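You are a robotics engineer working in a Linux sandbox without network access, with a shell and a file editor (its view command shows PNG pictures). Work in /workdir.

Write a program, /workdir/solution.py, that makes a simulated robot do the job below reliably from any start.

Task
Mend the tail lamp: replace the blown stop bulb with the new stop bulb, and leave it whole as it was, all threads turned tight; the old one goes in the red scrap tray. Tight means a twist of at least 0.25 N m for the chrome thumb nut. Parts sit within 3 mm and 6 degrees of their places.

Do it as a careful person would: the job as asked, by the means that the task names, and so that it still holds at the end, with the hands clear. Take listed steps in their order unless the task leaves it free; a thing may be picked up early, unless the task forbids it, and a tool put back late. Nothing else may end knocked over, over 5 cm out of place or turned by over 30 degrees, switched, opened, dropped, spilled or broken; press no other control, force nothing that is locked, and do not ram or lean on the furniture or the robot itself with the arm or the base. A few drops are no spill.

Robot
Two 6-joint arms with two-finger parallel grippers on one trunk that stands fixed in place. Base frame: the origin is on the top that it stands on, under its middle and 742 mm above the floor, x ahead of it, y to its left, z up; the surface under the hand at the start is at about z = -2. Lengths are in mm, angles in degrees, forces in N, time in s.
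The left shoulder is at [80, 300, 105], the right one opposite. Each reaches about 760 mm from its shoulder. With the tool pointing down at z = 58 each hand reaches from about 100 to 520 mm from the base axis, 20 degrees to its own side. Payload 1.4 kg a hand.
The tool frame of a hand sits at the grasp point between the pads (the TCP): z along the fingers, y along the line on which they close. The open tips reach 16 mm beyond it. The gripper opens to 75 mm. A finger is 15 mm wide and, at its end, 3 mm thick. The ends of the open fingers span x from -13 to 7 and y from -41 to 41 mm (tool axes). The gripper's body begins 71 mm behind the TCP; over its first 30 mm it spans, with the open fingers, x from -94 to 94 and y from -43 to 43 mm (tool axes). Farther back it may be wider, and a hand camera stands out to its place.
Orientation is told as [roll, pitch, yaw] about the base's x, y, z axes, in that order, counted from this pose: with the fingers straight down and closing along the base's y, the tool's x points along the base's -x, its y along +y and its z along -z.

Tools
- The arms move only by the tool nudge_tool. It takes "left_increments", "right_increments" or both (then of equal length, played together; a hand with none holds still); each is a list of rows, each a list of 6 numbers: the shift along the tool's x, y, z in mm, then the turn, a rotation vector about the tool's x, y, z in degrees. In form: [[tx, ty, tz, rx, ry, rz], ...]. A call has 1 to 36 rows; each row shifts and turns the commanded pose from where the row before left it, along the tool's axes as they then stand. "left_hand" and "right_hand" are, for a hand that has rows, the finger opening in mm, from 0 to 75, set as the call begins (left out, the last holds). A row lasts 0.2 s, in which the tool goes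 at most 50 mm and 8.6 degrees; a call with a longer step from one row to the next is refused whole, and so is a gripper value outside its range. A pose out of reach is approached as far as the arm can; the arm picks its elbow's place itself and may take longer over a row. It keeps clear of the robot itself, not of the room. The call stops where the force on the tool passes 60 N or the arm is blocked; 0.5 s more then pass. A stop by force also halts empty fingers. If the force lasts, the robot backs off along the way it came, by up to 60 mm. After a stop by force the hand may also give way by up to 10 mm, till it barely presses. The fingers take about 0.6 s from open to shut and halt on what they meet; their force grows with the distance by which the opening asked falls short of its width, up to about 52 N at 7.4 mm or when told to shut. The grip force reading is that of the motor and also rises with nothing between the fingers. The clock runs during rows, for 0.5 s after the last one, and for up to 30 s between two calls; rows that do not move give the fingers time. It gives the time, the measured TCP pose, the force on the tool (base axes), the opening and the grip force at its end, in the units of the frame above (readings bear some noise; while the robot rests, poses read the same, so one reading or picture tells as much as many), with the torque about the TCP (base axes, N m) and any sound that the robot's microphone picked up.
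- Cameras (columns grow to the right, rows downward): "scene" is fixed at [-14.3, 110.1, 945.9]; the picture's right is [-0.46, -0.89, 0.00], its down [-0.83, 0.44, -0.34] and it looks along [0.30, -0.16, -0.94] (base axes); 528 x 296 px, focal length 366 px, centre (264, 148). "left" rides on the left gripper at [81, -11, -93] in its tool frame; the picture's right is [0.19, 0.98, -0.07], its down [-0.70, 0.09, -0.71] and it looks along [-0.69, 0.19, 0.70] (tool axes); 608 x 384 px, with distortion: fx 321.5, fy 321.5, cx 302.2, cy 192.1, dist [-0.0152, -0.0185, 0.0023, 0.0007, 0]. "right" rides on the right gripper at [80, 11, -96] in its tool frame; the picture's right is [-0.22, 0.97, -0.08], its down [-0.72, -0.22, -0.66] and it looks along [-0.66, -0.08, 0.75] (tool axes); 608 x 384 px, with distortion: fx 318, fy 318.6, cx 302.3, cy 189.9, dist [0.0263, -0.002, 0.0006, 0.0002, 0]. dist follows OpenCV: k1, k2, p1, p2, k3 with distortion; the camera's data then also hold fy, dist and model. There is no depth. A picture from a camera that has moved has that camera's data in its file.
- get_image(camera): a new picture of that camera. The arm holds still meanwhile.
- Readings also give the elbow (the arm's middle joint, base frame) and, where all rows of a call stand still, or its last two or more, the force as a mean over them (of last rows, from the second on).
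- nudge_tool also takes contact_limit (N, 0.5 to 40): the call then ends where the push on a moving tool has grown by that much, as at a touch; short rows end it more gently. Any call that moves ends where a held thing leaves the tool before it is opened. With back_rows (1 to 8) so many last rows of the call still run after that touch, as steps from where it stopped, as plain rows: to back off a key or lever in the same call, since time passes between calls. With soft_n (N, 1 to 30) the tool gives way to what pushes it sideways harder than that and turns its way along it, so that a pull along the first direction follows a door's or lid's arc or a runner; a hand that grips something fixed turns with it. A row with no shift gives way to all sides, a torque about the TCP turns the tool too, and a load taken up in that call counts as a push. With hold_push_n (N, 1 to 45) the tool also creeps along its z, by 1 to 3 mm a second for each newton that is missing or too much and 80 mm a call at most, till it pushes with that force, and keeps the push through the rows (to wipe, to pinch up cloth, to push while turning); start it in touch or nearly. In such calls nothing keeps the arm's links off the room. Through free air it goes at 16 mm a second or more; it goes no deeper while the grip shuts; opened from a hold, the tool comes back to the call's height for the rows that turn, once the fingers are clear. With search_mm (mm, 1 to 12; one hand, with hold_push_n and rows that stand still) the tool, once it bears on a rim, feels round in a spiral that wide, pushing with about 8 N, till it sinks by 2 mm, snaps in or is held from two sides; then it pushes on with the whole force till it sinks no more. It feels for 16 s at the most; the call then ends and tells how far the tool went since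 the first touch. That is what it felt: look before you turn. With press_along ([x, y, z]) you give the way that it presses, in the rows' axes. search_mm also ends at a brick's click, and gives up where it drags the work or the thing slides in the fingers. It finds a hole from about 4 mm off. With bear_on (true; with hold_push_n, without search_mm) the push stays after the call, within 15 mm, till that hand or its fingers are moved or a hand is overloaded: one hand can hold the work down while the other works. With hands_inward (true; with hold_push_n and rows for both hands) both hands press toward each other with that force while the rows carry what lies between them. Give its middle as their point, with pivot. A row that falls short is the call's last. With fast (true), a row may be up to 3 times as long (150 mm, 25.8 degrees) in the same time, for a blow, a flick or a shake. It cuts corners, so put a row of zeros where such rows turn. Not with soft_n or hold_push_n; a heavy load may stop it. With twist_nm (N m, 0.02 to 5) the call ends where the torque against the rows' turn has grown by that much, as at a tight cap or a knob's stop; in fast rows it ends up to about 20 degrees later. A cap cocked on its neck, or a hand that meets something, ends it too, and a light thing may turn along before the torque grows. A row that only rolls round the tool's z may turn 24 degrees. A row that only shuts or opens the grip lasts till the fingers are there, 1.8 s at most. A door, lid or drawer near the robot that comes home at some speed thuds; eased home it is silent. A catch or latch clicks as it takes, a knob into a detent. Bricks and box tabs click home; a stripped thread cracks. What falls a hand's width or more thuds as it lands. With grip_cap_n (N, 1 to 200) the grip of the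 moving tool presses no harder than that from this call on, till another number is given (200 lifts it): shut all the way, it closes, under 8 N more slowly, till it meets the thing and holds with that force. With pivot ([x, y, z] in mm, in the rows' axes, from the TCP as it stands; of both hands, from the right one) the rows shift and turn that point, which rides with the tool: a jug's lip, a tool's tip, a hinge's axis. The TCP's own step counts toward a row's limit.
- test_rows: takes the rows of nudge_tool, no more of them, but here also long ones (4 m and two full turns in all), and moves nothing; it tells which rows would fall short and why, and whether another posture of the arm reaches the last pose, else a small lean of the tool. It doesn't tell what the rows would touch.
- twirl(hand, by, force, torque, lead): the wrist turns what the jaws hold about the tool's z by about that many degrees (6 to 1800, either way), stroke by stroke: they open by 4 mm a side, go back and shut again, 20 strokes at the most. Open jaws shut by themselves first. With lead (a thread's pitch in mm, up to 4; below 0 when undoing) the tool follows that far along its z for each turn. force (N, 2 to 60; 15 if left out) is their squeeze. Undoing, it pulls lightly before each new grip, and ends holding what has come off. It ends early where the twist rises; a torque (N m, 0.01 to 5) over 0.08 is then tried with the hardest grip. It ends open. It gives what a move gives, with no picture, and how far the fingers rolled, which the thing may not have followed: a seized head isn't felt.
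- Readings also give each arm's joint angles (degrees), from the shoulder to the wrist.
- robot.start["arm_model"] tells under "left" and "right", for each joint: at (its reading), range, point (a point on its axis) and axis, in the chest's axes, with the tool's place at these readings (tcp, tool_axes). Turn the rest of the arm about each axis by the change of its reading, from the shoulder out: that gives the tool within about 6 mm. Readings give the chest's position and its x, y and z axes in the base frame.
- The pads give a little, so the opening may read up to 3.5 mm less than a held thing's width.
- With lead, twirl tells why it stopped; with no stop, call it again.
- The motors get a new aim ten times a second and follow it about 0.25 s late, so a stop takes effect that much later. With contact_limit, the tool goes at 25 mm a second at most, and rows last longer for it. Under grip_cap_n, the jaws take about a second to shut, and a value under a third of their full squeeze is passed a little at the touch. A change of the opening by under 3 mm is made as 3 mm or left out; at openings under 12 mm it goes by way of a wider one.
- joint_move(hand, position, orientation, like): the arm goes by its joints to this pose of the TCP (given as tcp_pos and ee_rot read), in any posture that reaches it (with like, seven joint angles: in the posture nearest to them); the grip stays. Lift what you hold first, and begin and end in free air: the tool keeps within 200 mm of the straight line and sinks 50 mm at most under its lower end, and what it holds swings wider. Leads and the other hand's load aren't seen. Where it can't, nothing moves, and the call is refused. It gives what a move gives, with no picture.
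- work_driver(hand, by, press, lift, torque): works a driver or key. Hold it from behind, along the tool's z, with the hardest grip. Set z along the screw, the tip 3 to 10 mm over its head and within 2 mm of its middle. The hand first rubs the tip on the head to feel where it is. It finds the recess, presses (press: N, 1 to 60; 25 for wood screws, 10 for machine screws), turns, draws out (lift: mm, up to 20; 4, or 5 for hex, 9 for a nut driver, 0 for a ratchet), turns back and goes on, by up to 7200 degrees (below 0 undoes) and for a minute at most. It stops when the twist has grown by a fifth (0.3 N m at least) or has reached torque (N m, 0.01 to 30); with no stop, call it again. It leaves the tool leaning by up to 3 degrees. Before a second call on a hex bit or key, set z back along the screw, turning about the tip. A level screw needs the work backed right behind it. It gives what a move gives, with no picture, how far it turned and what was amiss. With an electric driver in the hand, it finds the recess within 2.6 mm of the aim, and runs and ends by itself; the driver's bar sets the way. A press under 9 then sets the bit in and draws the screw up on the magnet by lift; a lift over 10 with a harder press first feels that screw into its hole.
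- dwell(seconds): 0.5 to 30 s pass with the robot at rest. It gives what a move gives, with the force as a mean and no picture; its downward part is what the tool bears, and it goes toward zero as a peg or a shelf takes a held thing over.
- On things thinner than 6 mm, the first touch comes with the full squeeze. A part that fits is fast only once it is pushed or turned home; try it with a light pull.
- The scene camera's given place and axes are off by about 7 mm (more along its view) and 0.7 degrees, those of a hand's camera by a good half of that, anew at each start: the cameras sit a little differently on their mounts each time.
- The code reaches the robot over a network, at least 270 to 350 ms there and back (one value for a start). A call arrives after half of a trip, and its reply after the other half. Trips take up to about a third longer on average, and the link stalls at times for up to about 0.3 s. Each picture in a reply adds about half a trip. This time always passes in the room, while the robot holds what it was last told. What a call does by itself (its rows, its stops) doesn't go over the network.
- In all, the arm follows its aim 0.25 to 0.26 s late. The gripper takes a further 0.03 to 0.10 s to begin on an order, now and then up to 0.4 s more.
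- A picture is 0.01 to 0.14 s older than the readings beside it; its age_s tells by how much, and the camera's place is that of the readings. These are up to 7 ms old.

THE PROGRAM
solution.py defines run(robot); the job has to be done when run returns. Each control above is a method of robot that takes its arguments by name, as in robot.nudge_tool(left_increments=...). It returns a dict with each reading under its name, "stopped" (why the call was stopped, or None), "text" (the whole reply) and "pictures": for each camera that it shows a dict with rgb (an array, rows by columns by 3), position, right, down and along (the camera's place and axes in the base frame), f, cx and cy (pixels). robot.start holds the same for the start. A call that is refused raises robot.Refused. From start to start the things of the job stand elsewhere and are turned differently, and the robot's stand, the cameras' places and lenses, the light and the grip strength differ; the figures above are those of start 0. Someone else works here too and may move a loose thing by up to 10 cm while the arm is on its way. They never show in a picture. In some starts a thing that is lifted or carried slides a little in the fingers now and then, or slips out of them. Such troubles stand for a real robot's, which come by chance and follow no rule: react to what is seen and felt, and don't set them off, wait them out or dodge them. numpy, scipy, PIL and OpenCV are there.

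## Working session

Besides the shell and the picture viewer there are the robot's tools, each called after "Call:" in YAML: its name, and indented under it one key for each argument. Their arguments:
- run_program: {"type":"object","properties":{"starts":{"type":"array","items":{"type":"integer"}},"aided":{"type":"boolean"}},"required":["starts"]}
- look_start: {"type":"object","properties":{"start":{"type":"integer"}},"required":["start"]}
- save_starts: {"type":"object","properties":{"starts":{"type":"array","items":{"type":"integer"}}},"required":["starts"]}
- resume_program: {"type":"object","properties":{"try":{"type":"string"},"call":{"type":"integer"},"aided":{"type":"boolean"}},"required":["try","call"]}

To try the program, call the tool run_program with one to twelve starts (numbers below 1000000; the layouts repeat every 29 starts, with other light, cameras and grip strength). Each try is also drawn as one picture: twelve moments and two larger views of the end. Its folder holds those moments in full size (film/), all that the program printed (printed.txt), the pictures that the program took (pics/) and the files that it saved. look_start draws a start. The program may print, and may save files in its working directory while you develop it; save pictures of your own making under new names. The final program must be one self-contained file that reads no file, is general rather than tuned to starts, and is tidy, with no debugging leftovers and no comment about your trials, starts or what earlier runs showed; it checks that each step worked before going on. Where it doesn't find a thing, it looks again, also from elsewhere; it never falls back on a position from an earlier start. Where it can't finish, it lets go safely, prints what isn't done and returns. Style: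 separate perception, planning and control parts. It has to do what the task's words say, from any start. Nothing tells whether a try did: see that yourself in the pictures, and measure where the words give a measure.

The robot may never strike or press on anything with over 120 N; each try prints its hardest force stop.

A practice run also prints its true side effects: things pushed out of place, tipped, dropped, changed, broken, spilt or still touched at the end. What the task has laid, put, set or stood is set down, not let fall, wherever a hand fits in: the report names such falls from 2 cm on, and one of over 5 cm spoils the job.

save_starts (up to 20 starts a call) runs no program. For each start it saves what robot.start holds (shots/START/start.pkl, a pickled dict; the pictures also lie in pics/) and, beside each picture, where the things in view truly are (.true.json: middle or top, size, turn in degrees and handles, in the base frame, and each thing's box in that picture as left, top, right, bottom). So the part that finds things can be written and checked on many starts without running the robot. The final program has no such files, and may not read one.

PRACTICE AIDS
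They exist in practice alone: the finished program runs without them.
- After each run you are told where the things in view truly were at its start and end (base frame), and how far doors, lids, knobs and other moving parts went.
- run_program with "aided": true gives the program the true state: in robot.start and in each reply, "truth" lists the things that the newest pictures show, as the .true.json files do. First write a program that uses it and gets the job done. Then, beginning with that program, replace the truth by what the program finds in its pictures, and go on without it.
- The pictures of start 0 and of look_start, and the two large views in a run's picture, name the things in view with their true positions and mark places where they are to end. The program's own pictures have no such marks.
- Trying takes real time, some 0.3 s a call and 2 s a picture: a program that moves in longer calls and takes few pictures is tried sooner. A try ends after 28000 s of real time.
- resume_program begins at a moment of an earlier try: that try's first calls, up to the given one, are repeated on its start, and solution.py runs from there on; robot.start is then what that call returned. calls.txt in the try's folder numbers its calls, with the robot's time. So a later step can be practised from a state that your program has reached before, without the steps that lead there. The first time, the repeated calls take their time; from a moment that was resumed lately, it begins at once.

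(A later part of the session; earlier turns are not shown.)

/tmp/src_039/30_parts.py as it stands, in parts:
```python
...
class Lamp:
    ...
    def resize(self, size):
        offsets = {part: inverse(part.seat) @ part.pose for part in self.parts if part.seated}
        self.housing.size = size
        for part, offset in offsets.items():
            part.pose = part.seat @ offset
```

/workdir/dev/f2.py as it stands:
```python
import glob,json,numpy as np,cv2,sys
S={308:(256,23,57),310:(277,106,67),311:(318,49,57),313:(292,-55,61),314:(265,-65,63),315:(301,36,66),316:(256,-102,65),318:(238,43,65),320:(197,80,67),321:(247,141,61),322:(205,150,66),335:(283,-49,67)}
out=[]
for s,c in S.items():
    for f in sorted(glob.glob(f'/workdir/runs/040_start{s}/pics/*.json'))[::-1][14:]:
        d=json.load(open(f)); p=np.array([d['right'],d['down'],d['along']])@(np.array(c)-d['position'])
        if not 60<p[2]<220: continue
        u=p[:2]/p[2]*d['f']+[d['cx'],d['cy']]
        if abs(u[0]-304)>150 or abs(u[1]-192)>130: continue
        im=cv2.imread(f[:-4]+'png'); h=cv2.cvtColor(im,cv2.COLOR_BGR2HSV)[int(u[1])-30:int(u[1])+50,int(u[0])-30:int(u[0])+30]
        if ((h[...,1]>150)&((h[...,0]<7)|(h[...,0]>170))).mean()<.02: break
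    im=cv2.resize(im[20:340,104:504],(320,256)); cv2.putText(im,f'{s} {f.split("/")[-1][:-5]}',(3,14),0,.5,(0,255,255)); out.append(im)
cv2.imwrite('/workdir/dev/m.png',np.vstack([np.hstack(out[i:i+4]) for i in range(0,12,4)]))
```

View /workdir/dev/m.png

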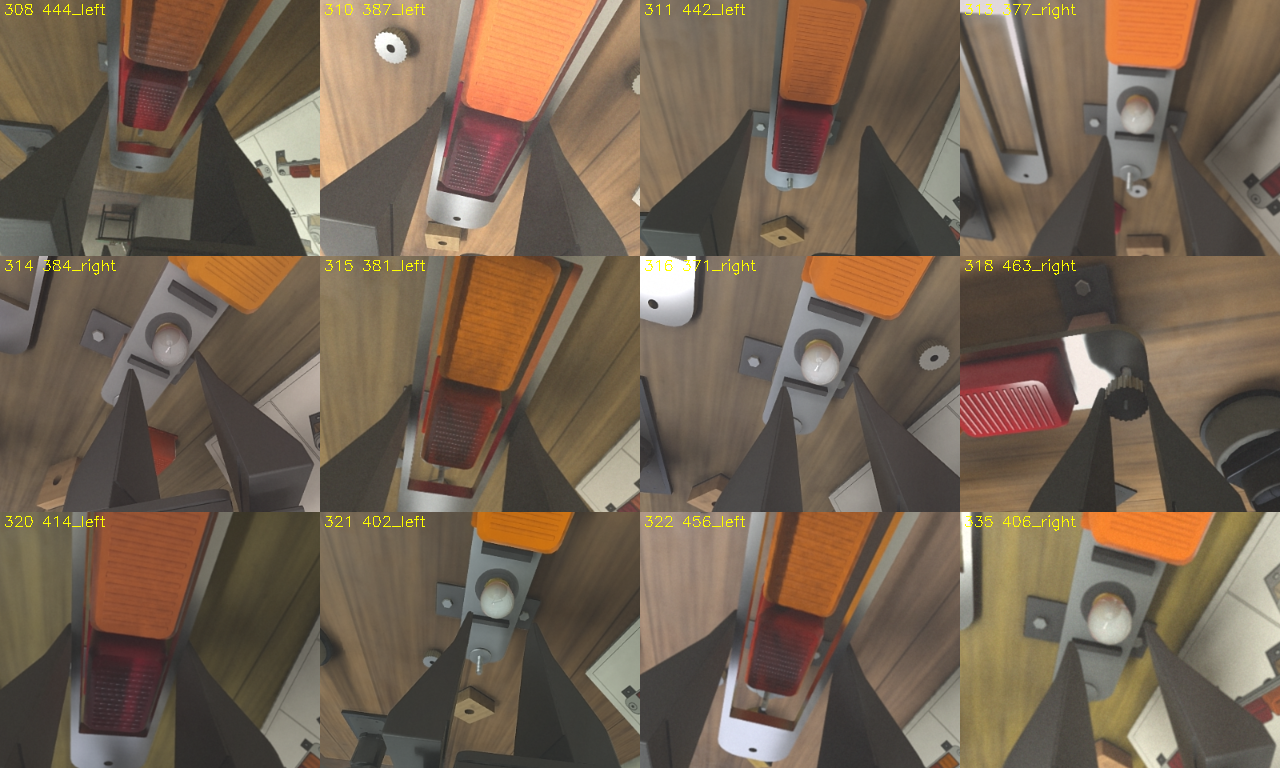

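```bash
cd /workdir && sed -i 's/\[::-1\]\[14:\]/[::-1][28:]/' dev/f2.py && python3 dev/f2.py
```

```text
(no output)
```

View /workdir/dev/m.png

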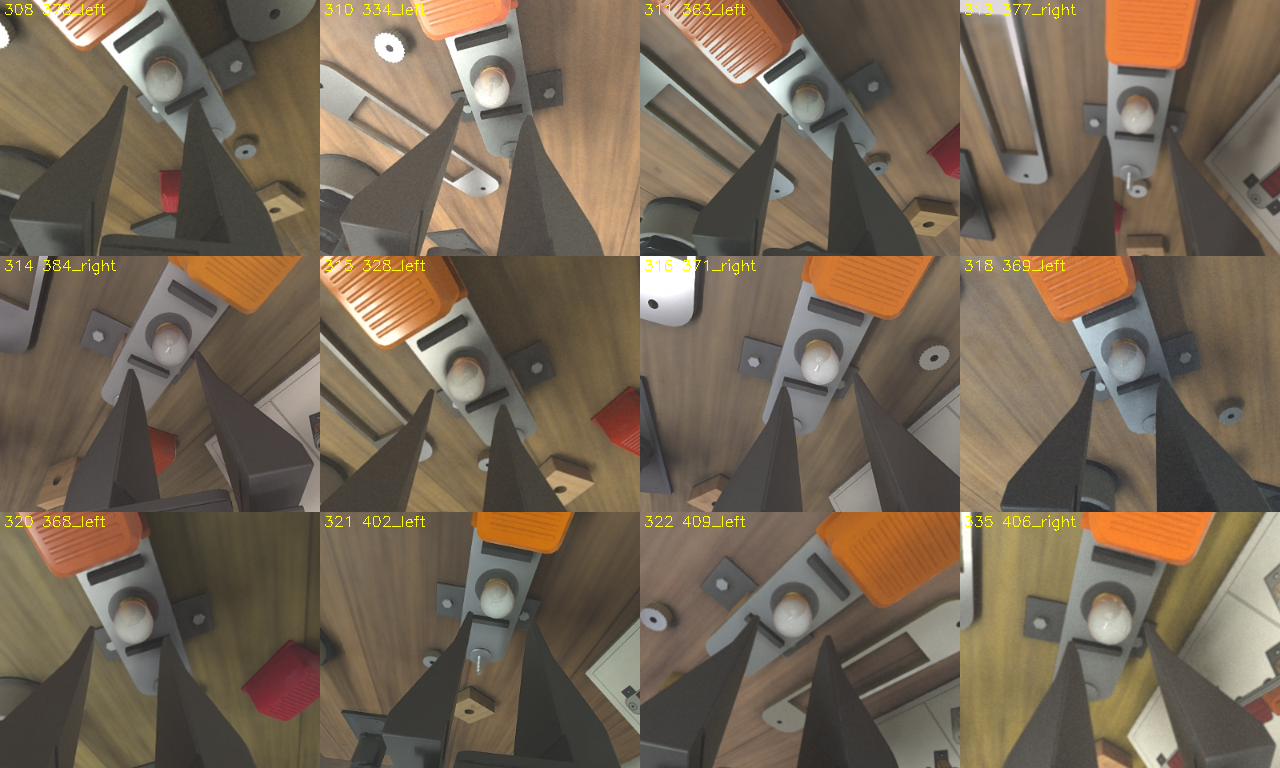

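```bash
cd /workdir && cat > dev/f3.py <<'EOF'
import glob,numpy as np,cv2,sys
for s in sys.argv[1:]:
    out=[]
    for f in sorted(glob.glob(f'/workdir/runs/040_start{s}/pics/*.png'))[18:]:
        im=cv2.resize(cv2.imread(f),(176,111),interpolation=cv2.INTER_AREA); cv2.putText(im,f.split("/")[-1][:5],(2,10),0,.35,(0,255,255)); out.append(im)
    out+=[out[0]*0]*(-len(out)%9)
    cv2.imwrite(f'/workdir/dev/c{s}.png',np.vstack([np.hstack(out[i:i+9]) for i in range(0,len(out),9)]))
EOF
python3 dev/f3.py 335 308 318; grep -h "twist_nm=0.[23][59]" runs/039_start*/trace.txt | sed 's/.*twist_nm=\(0\.[0-9]*\).*>>/\1/' | cut -c1-130
```

```text
0.35 stopped in row 4 (right hand): the torque grew by the amount asked; the commanded pose is now the measured one
0.35 stopped in row 10 (left hand): the torque grew by the amount asked; the commanded pose is now the measured one
0.35 stopped in row 6 (right hand): the torque grew by the amount asked; the commanded pose is now the measured one
0.35 stopped in row 6 (left hand): the torque grew by the amount asked; the commanded pose is now the measured one
0.35 stopped in row 3 (right hand): the torque grew by the amount asked; the commanded pose is now the measured one
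0.35 stopped in row 5 (left hand): the torque grew by the amount asked; the commanded pose is now the measured one
0.35 stopped in row 5 (right hand): the torque grew by the amount asked; the commanded pose is now the measured one
0.35 stopped in row 4 (left hand): the torque grew by the amount asked; the commanded pose is now the measured one
0.35 stopped in row 12 (right hand): the torque grew by the amount asked; the commanded pose is now the measured one
0.35 stopped in row 8 (left hand): the torque grew by the amount asked; the commanded pose is now the measured one
0.35 stopped in row 8 (right hand): the torque grew by the amount asked; the commanded pose is now the measured one
0.35 stopped in row 15 (left hand): the torque grew by the amount asked; the commanded pose is now the measured one
0.35 stopped in row 5 (left hand): the torque grew by the amount asked; the commanded pose is now the measured one
0.35 stopped in row 4 (left hand): the torque grew by the amount asked; the commanded pose is now the measured one
0.35 stopped in row 12 (right hand): the torque grew by the amount asked; the commanded pose is now the measured one
0.35 stopped in row 6 (right hand): the torque grew by the amount asked; the commanded pose is now the measured one
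```

View /workdir/dev/c335.png

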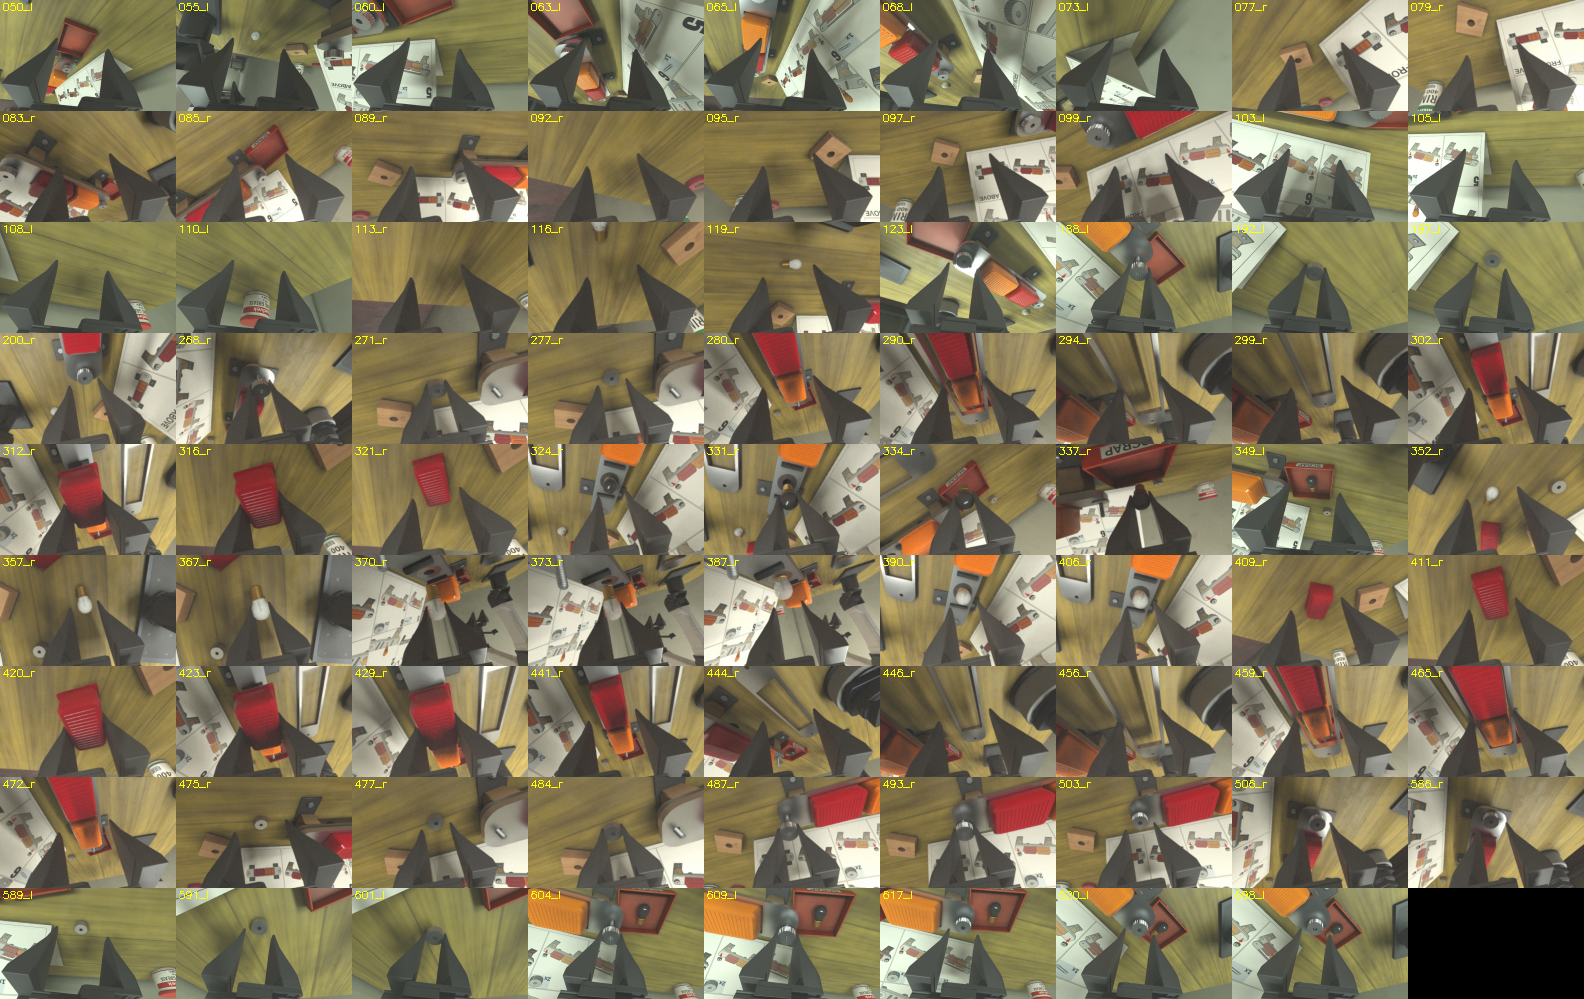

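View /workdir/dev/c308.png

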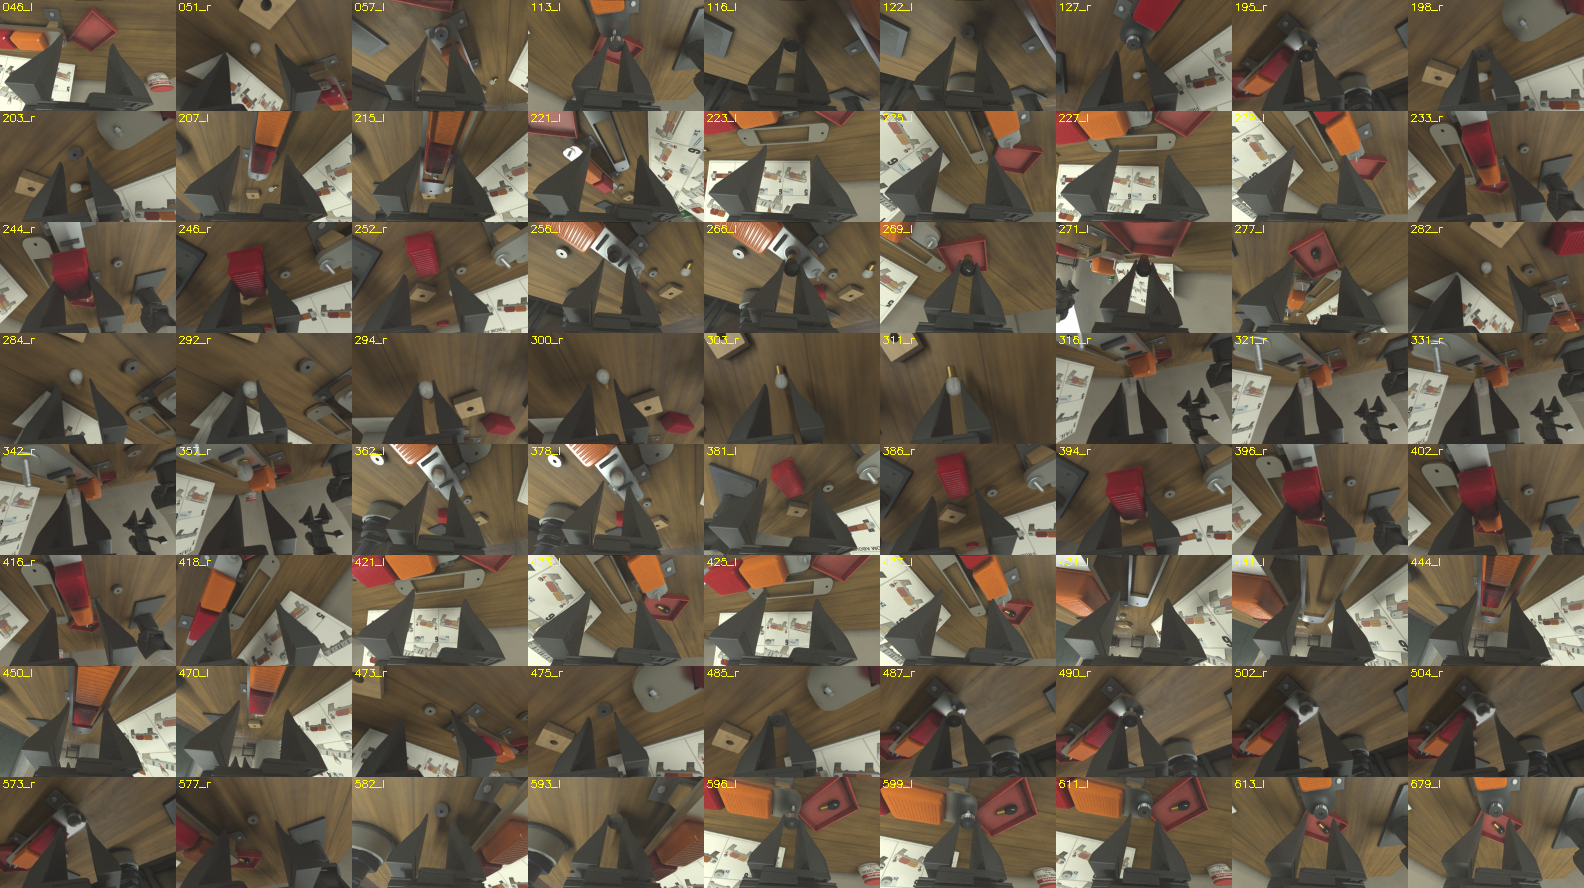

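View /workdir/dev/c318.png

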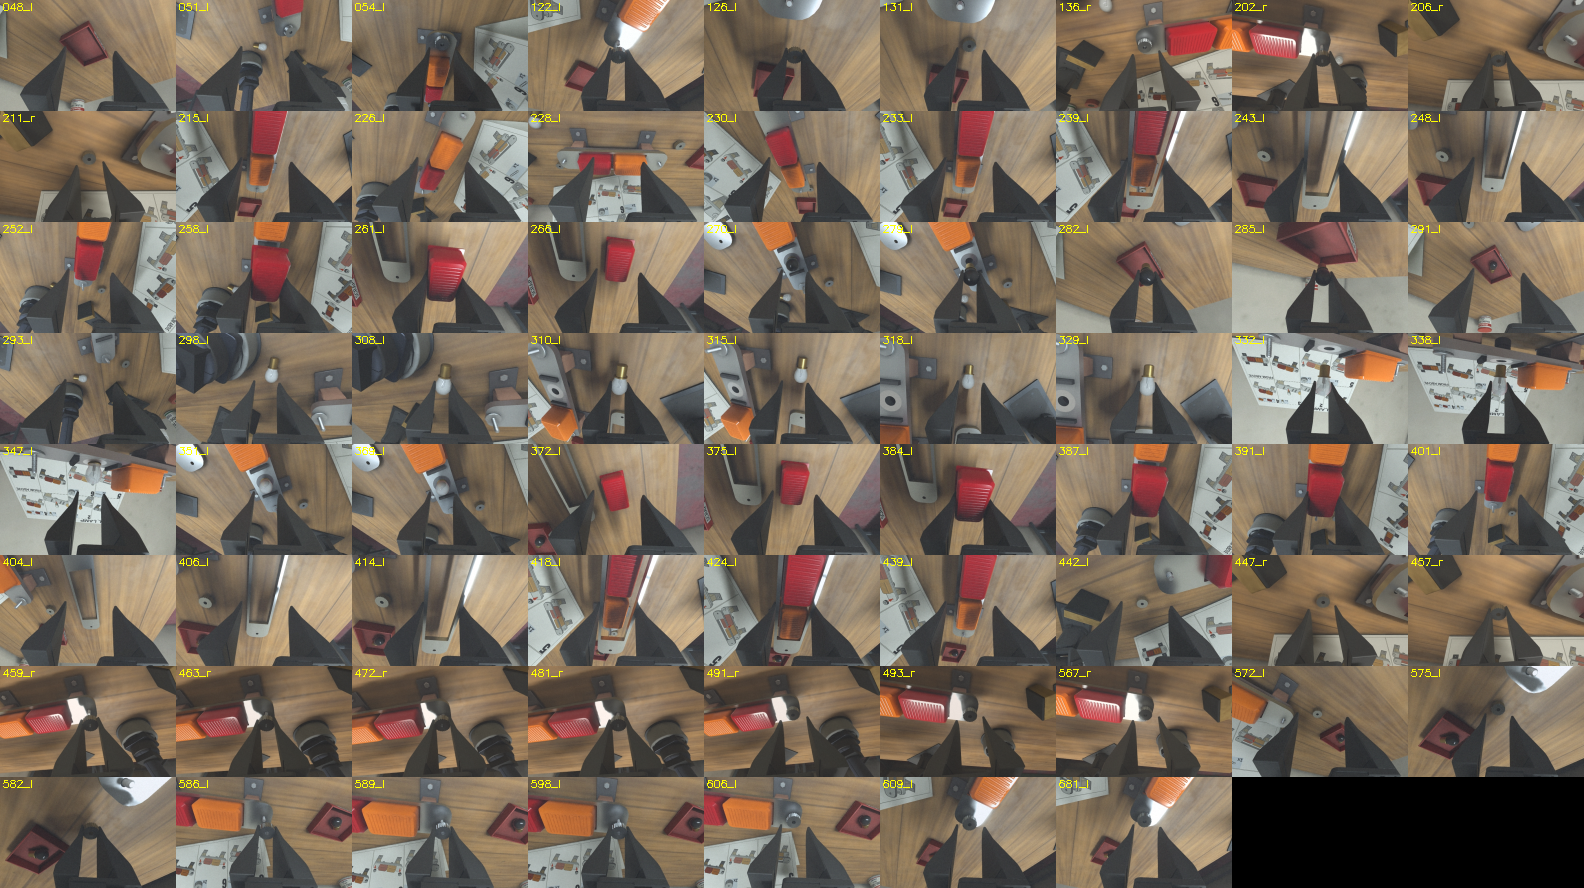

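```bash
cd /workdir && cmp solution.py runs/040_start335/solution.py && echo same && tail -3 solution.py
```

```text
same

def run(robot):
    Repair(robot).run()
```

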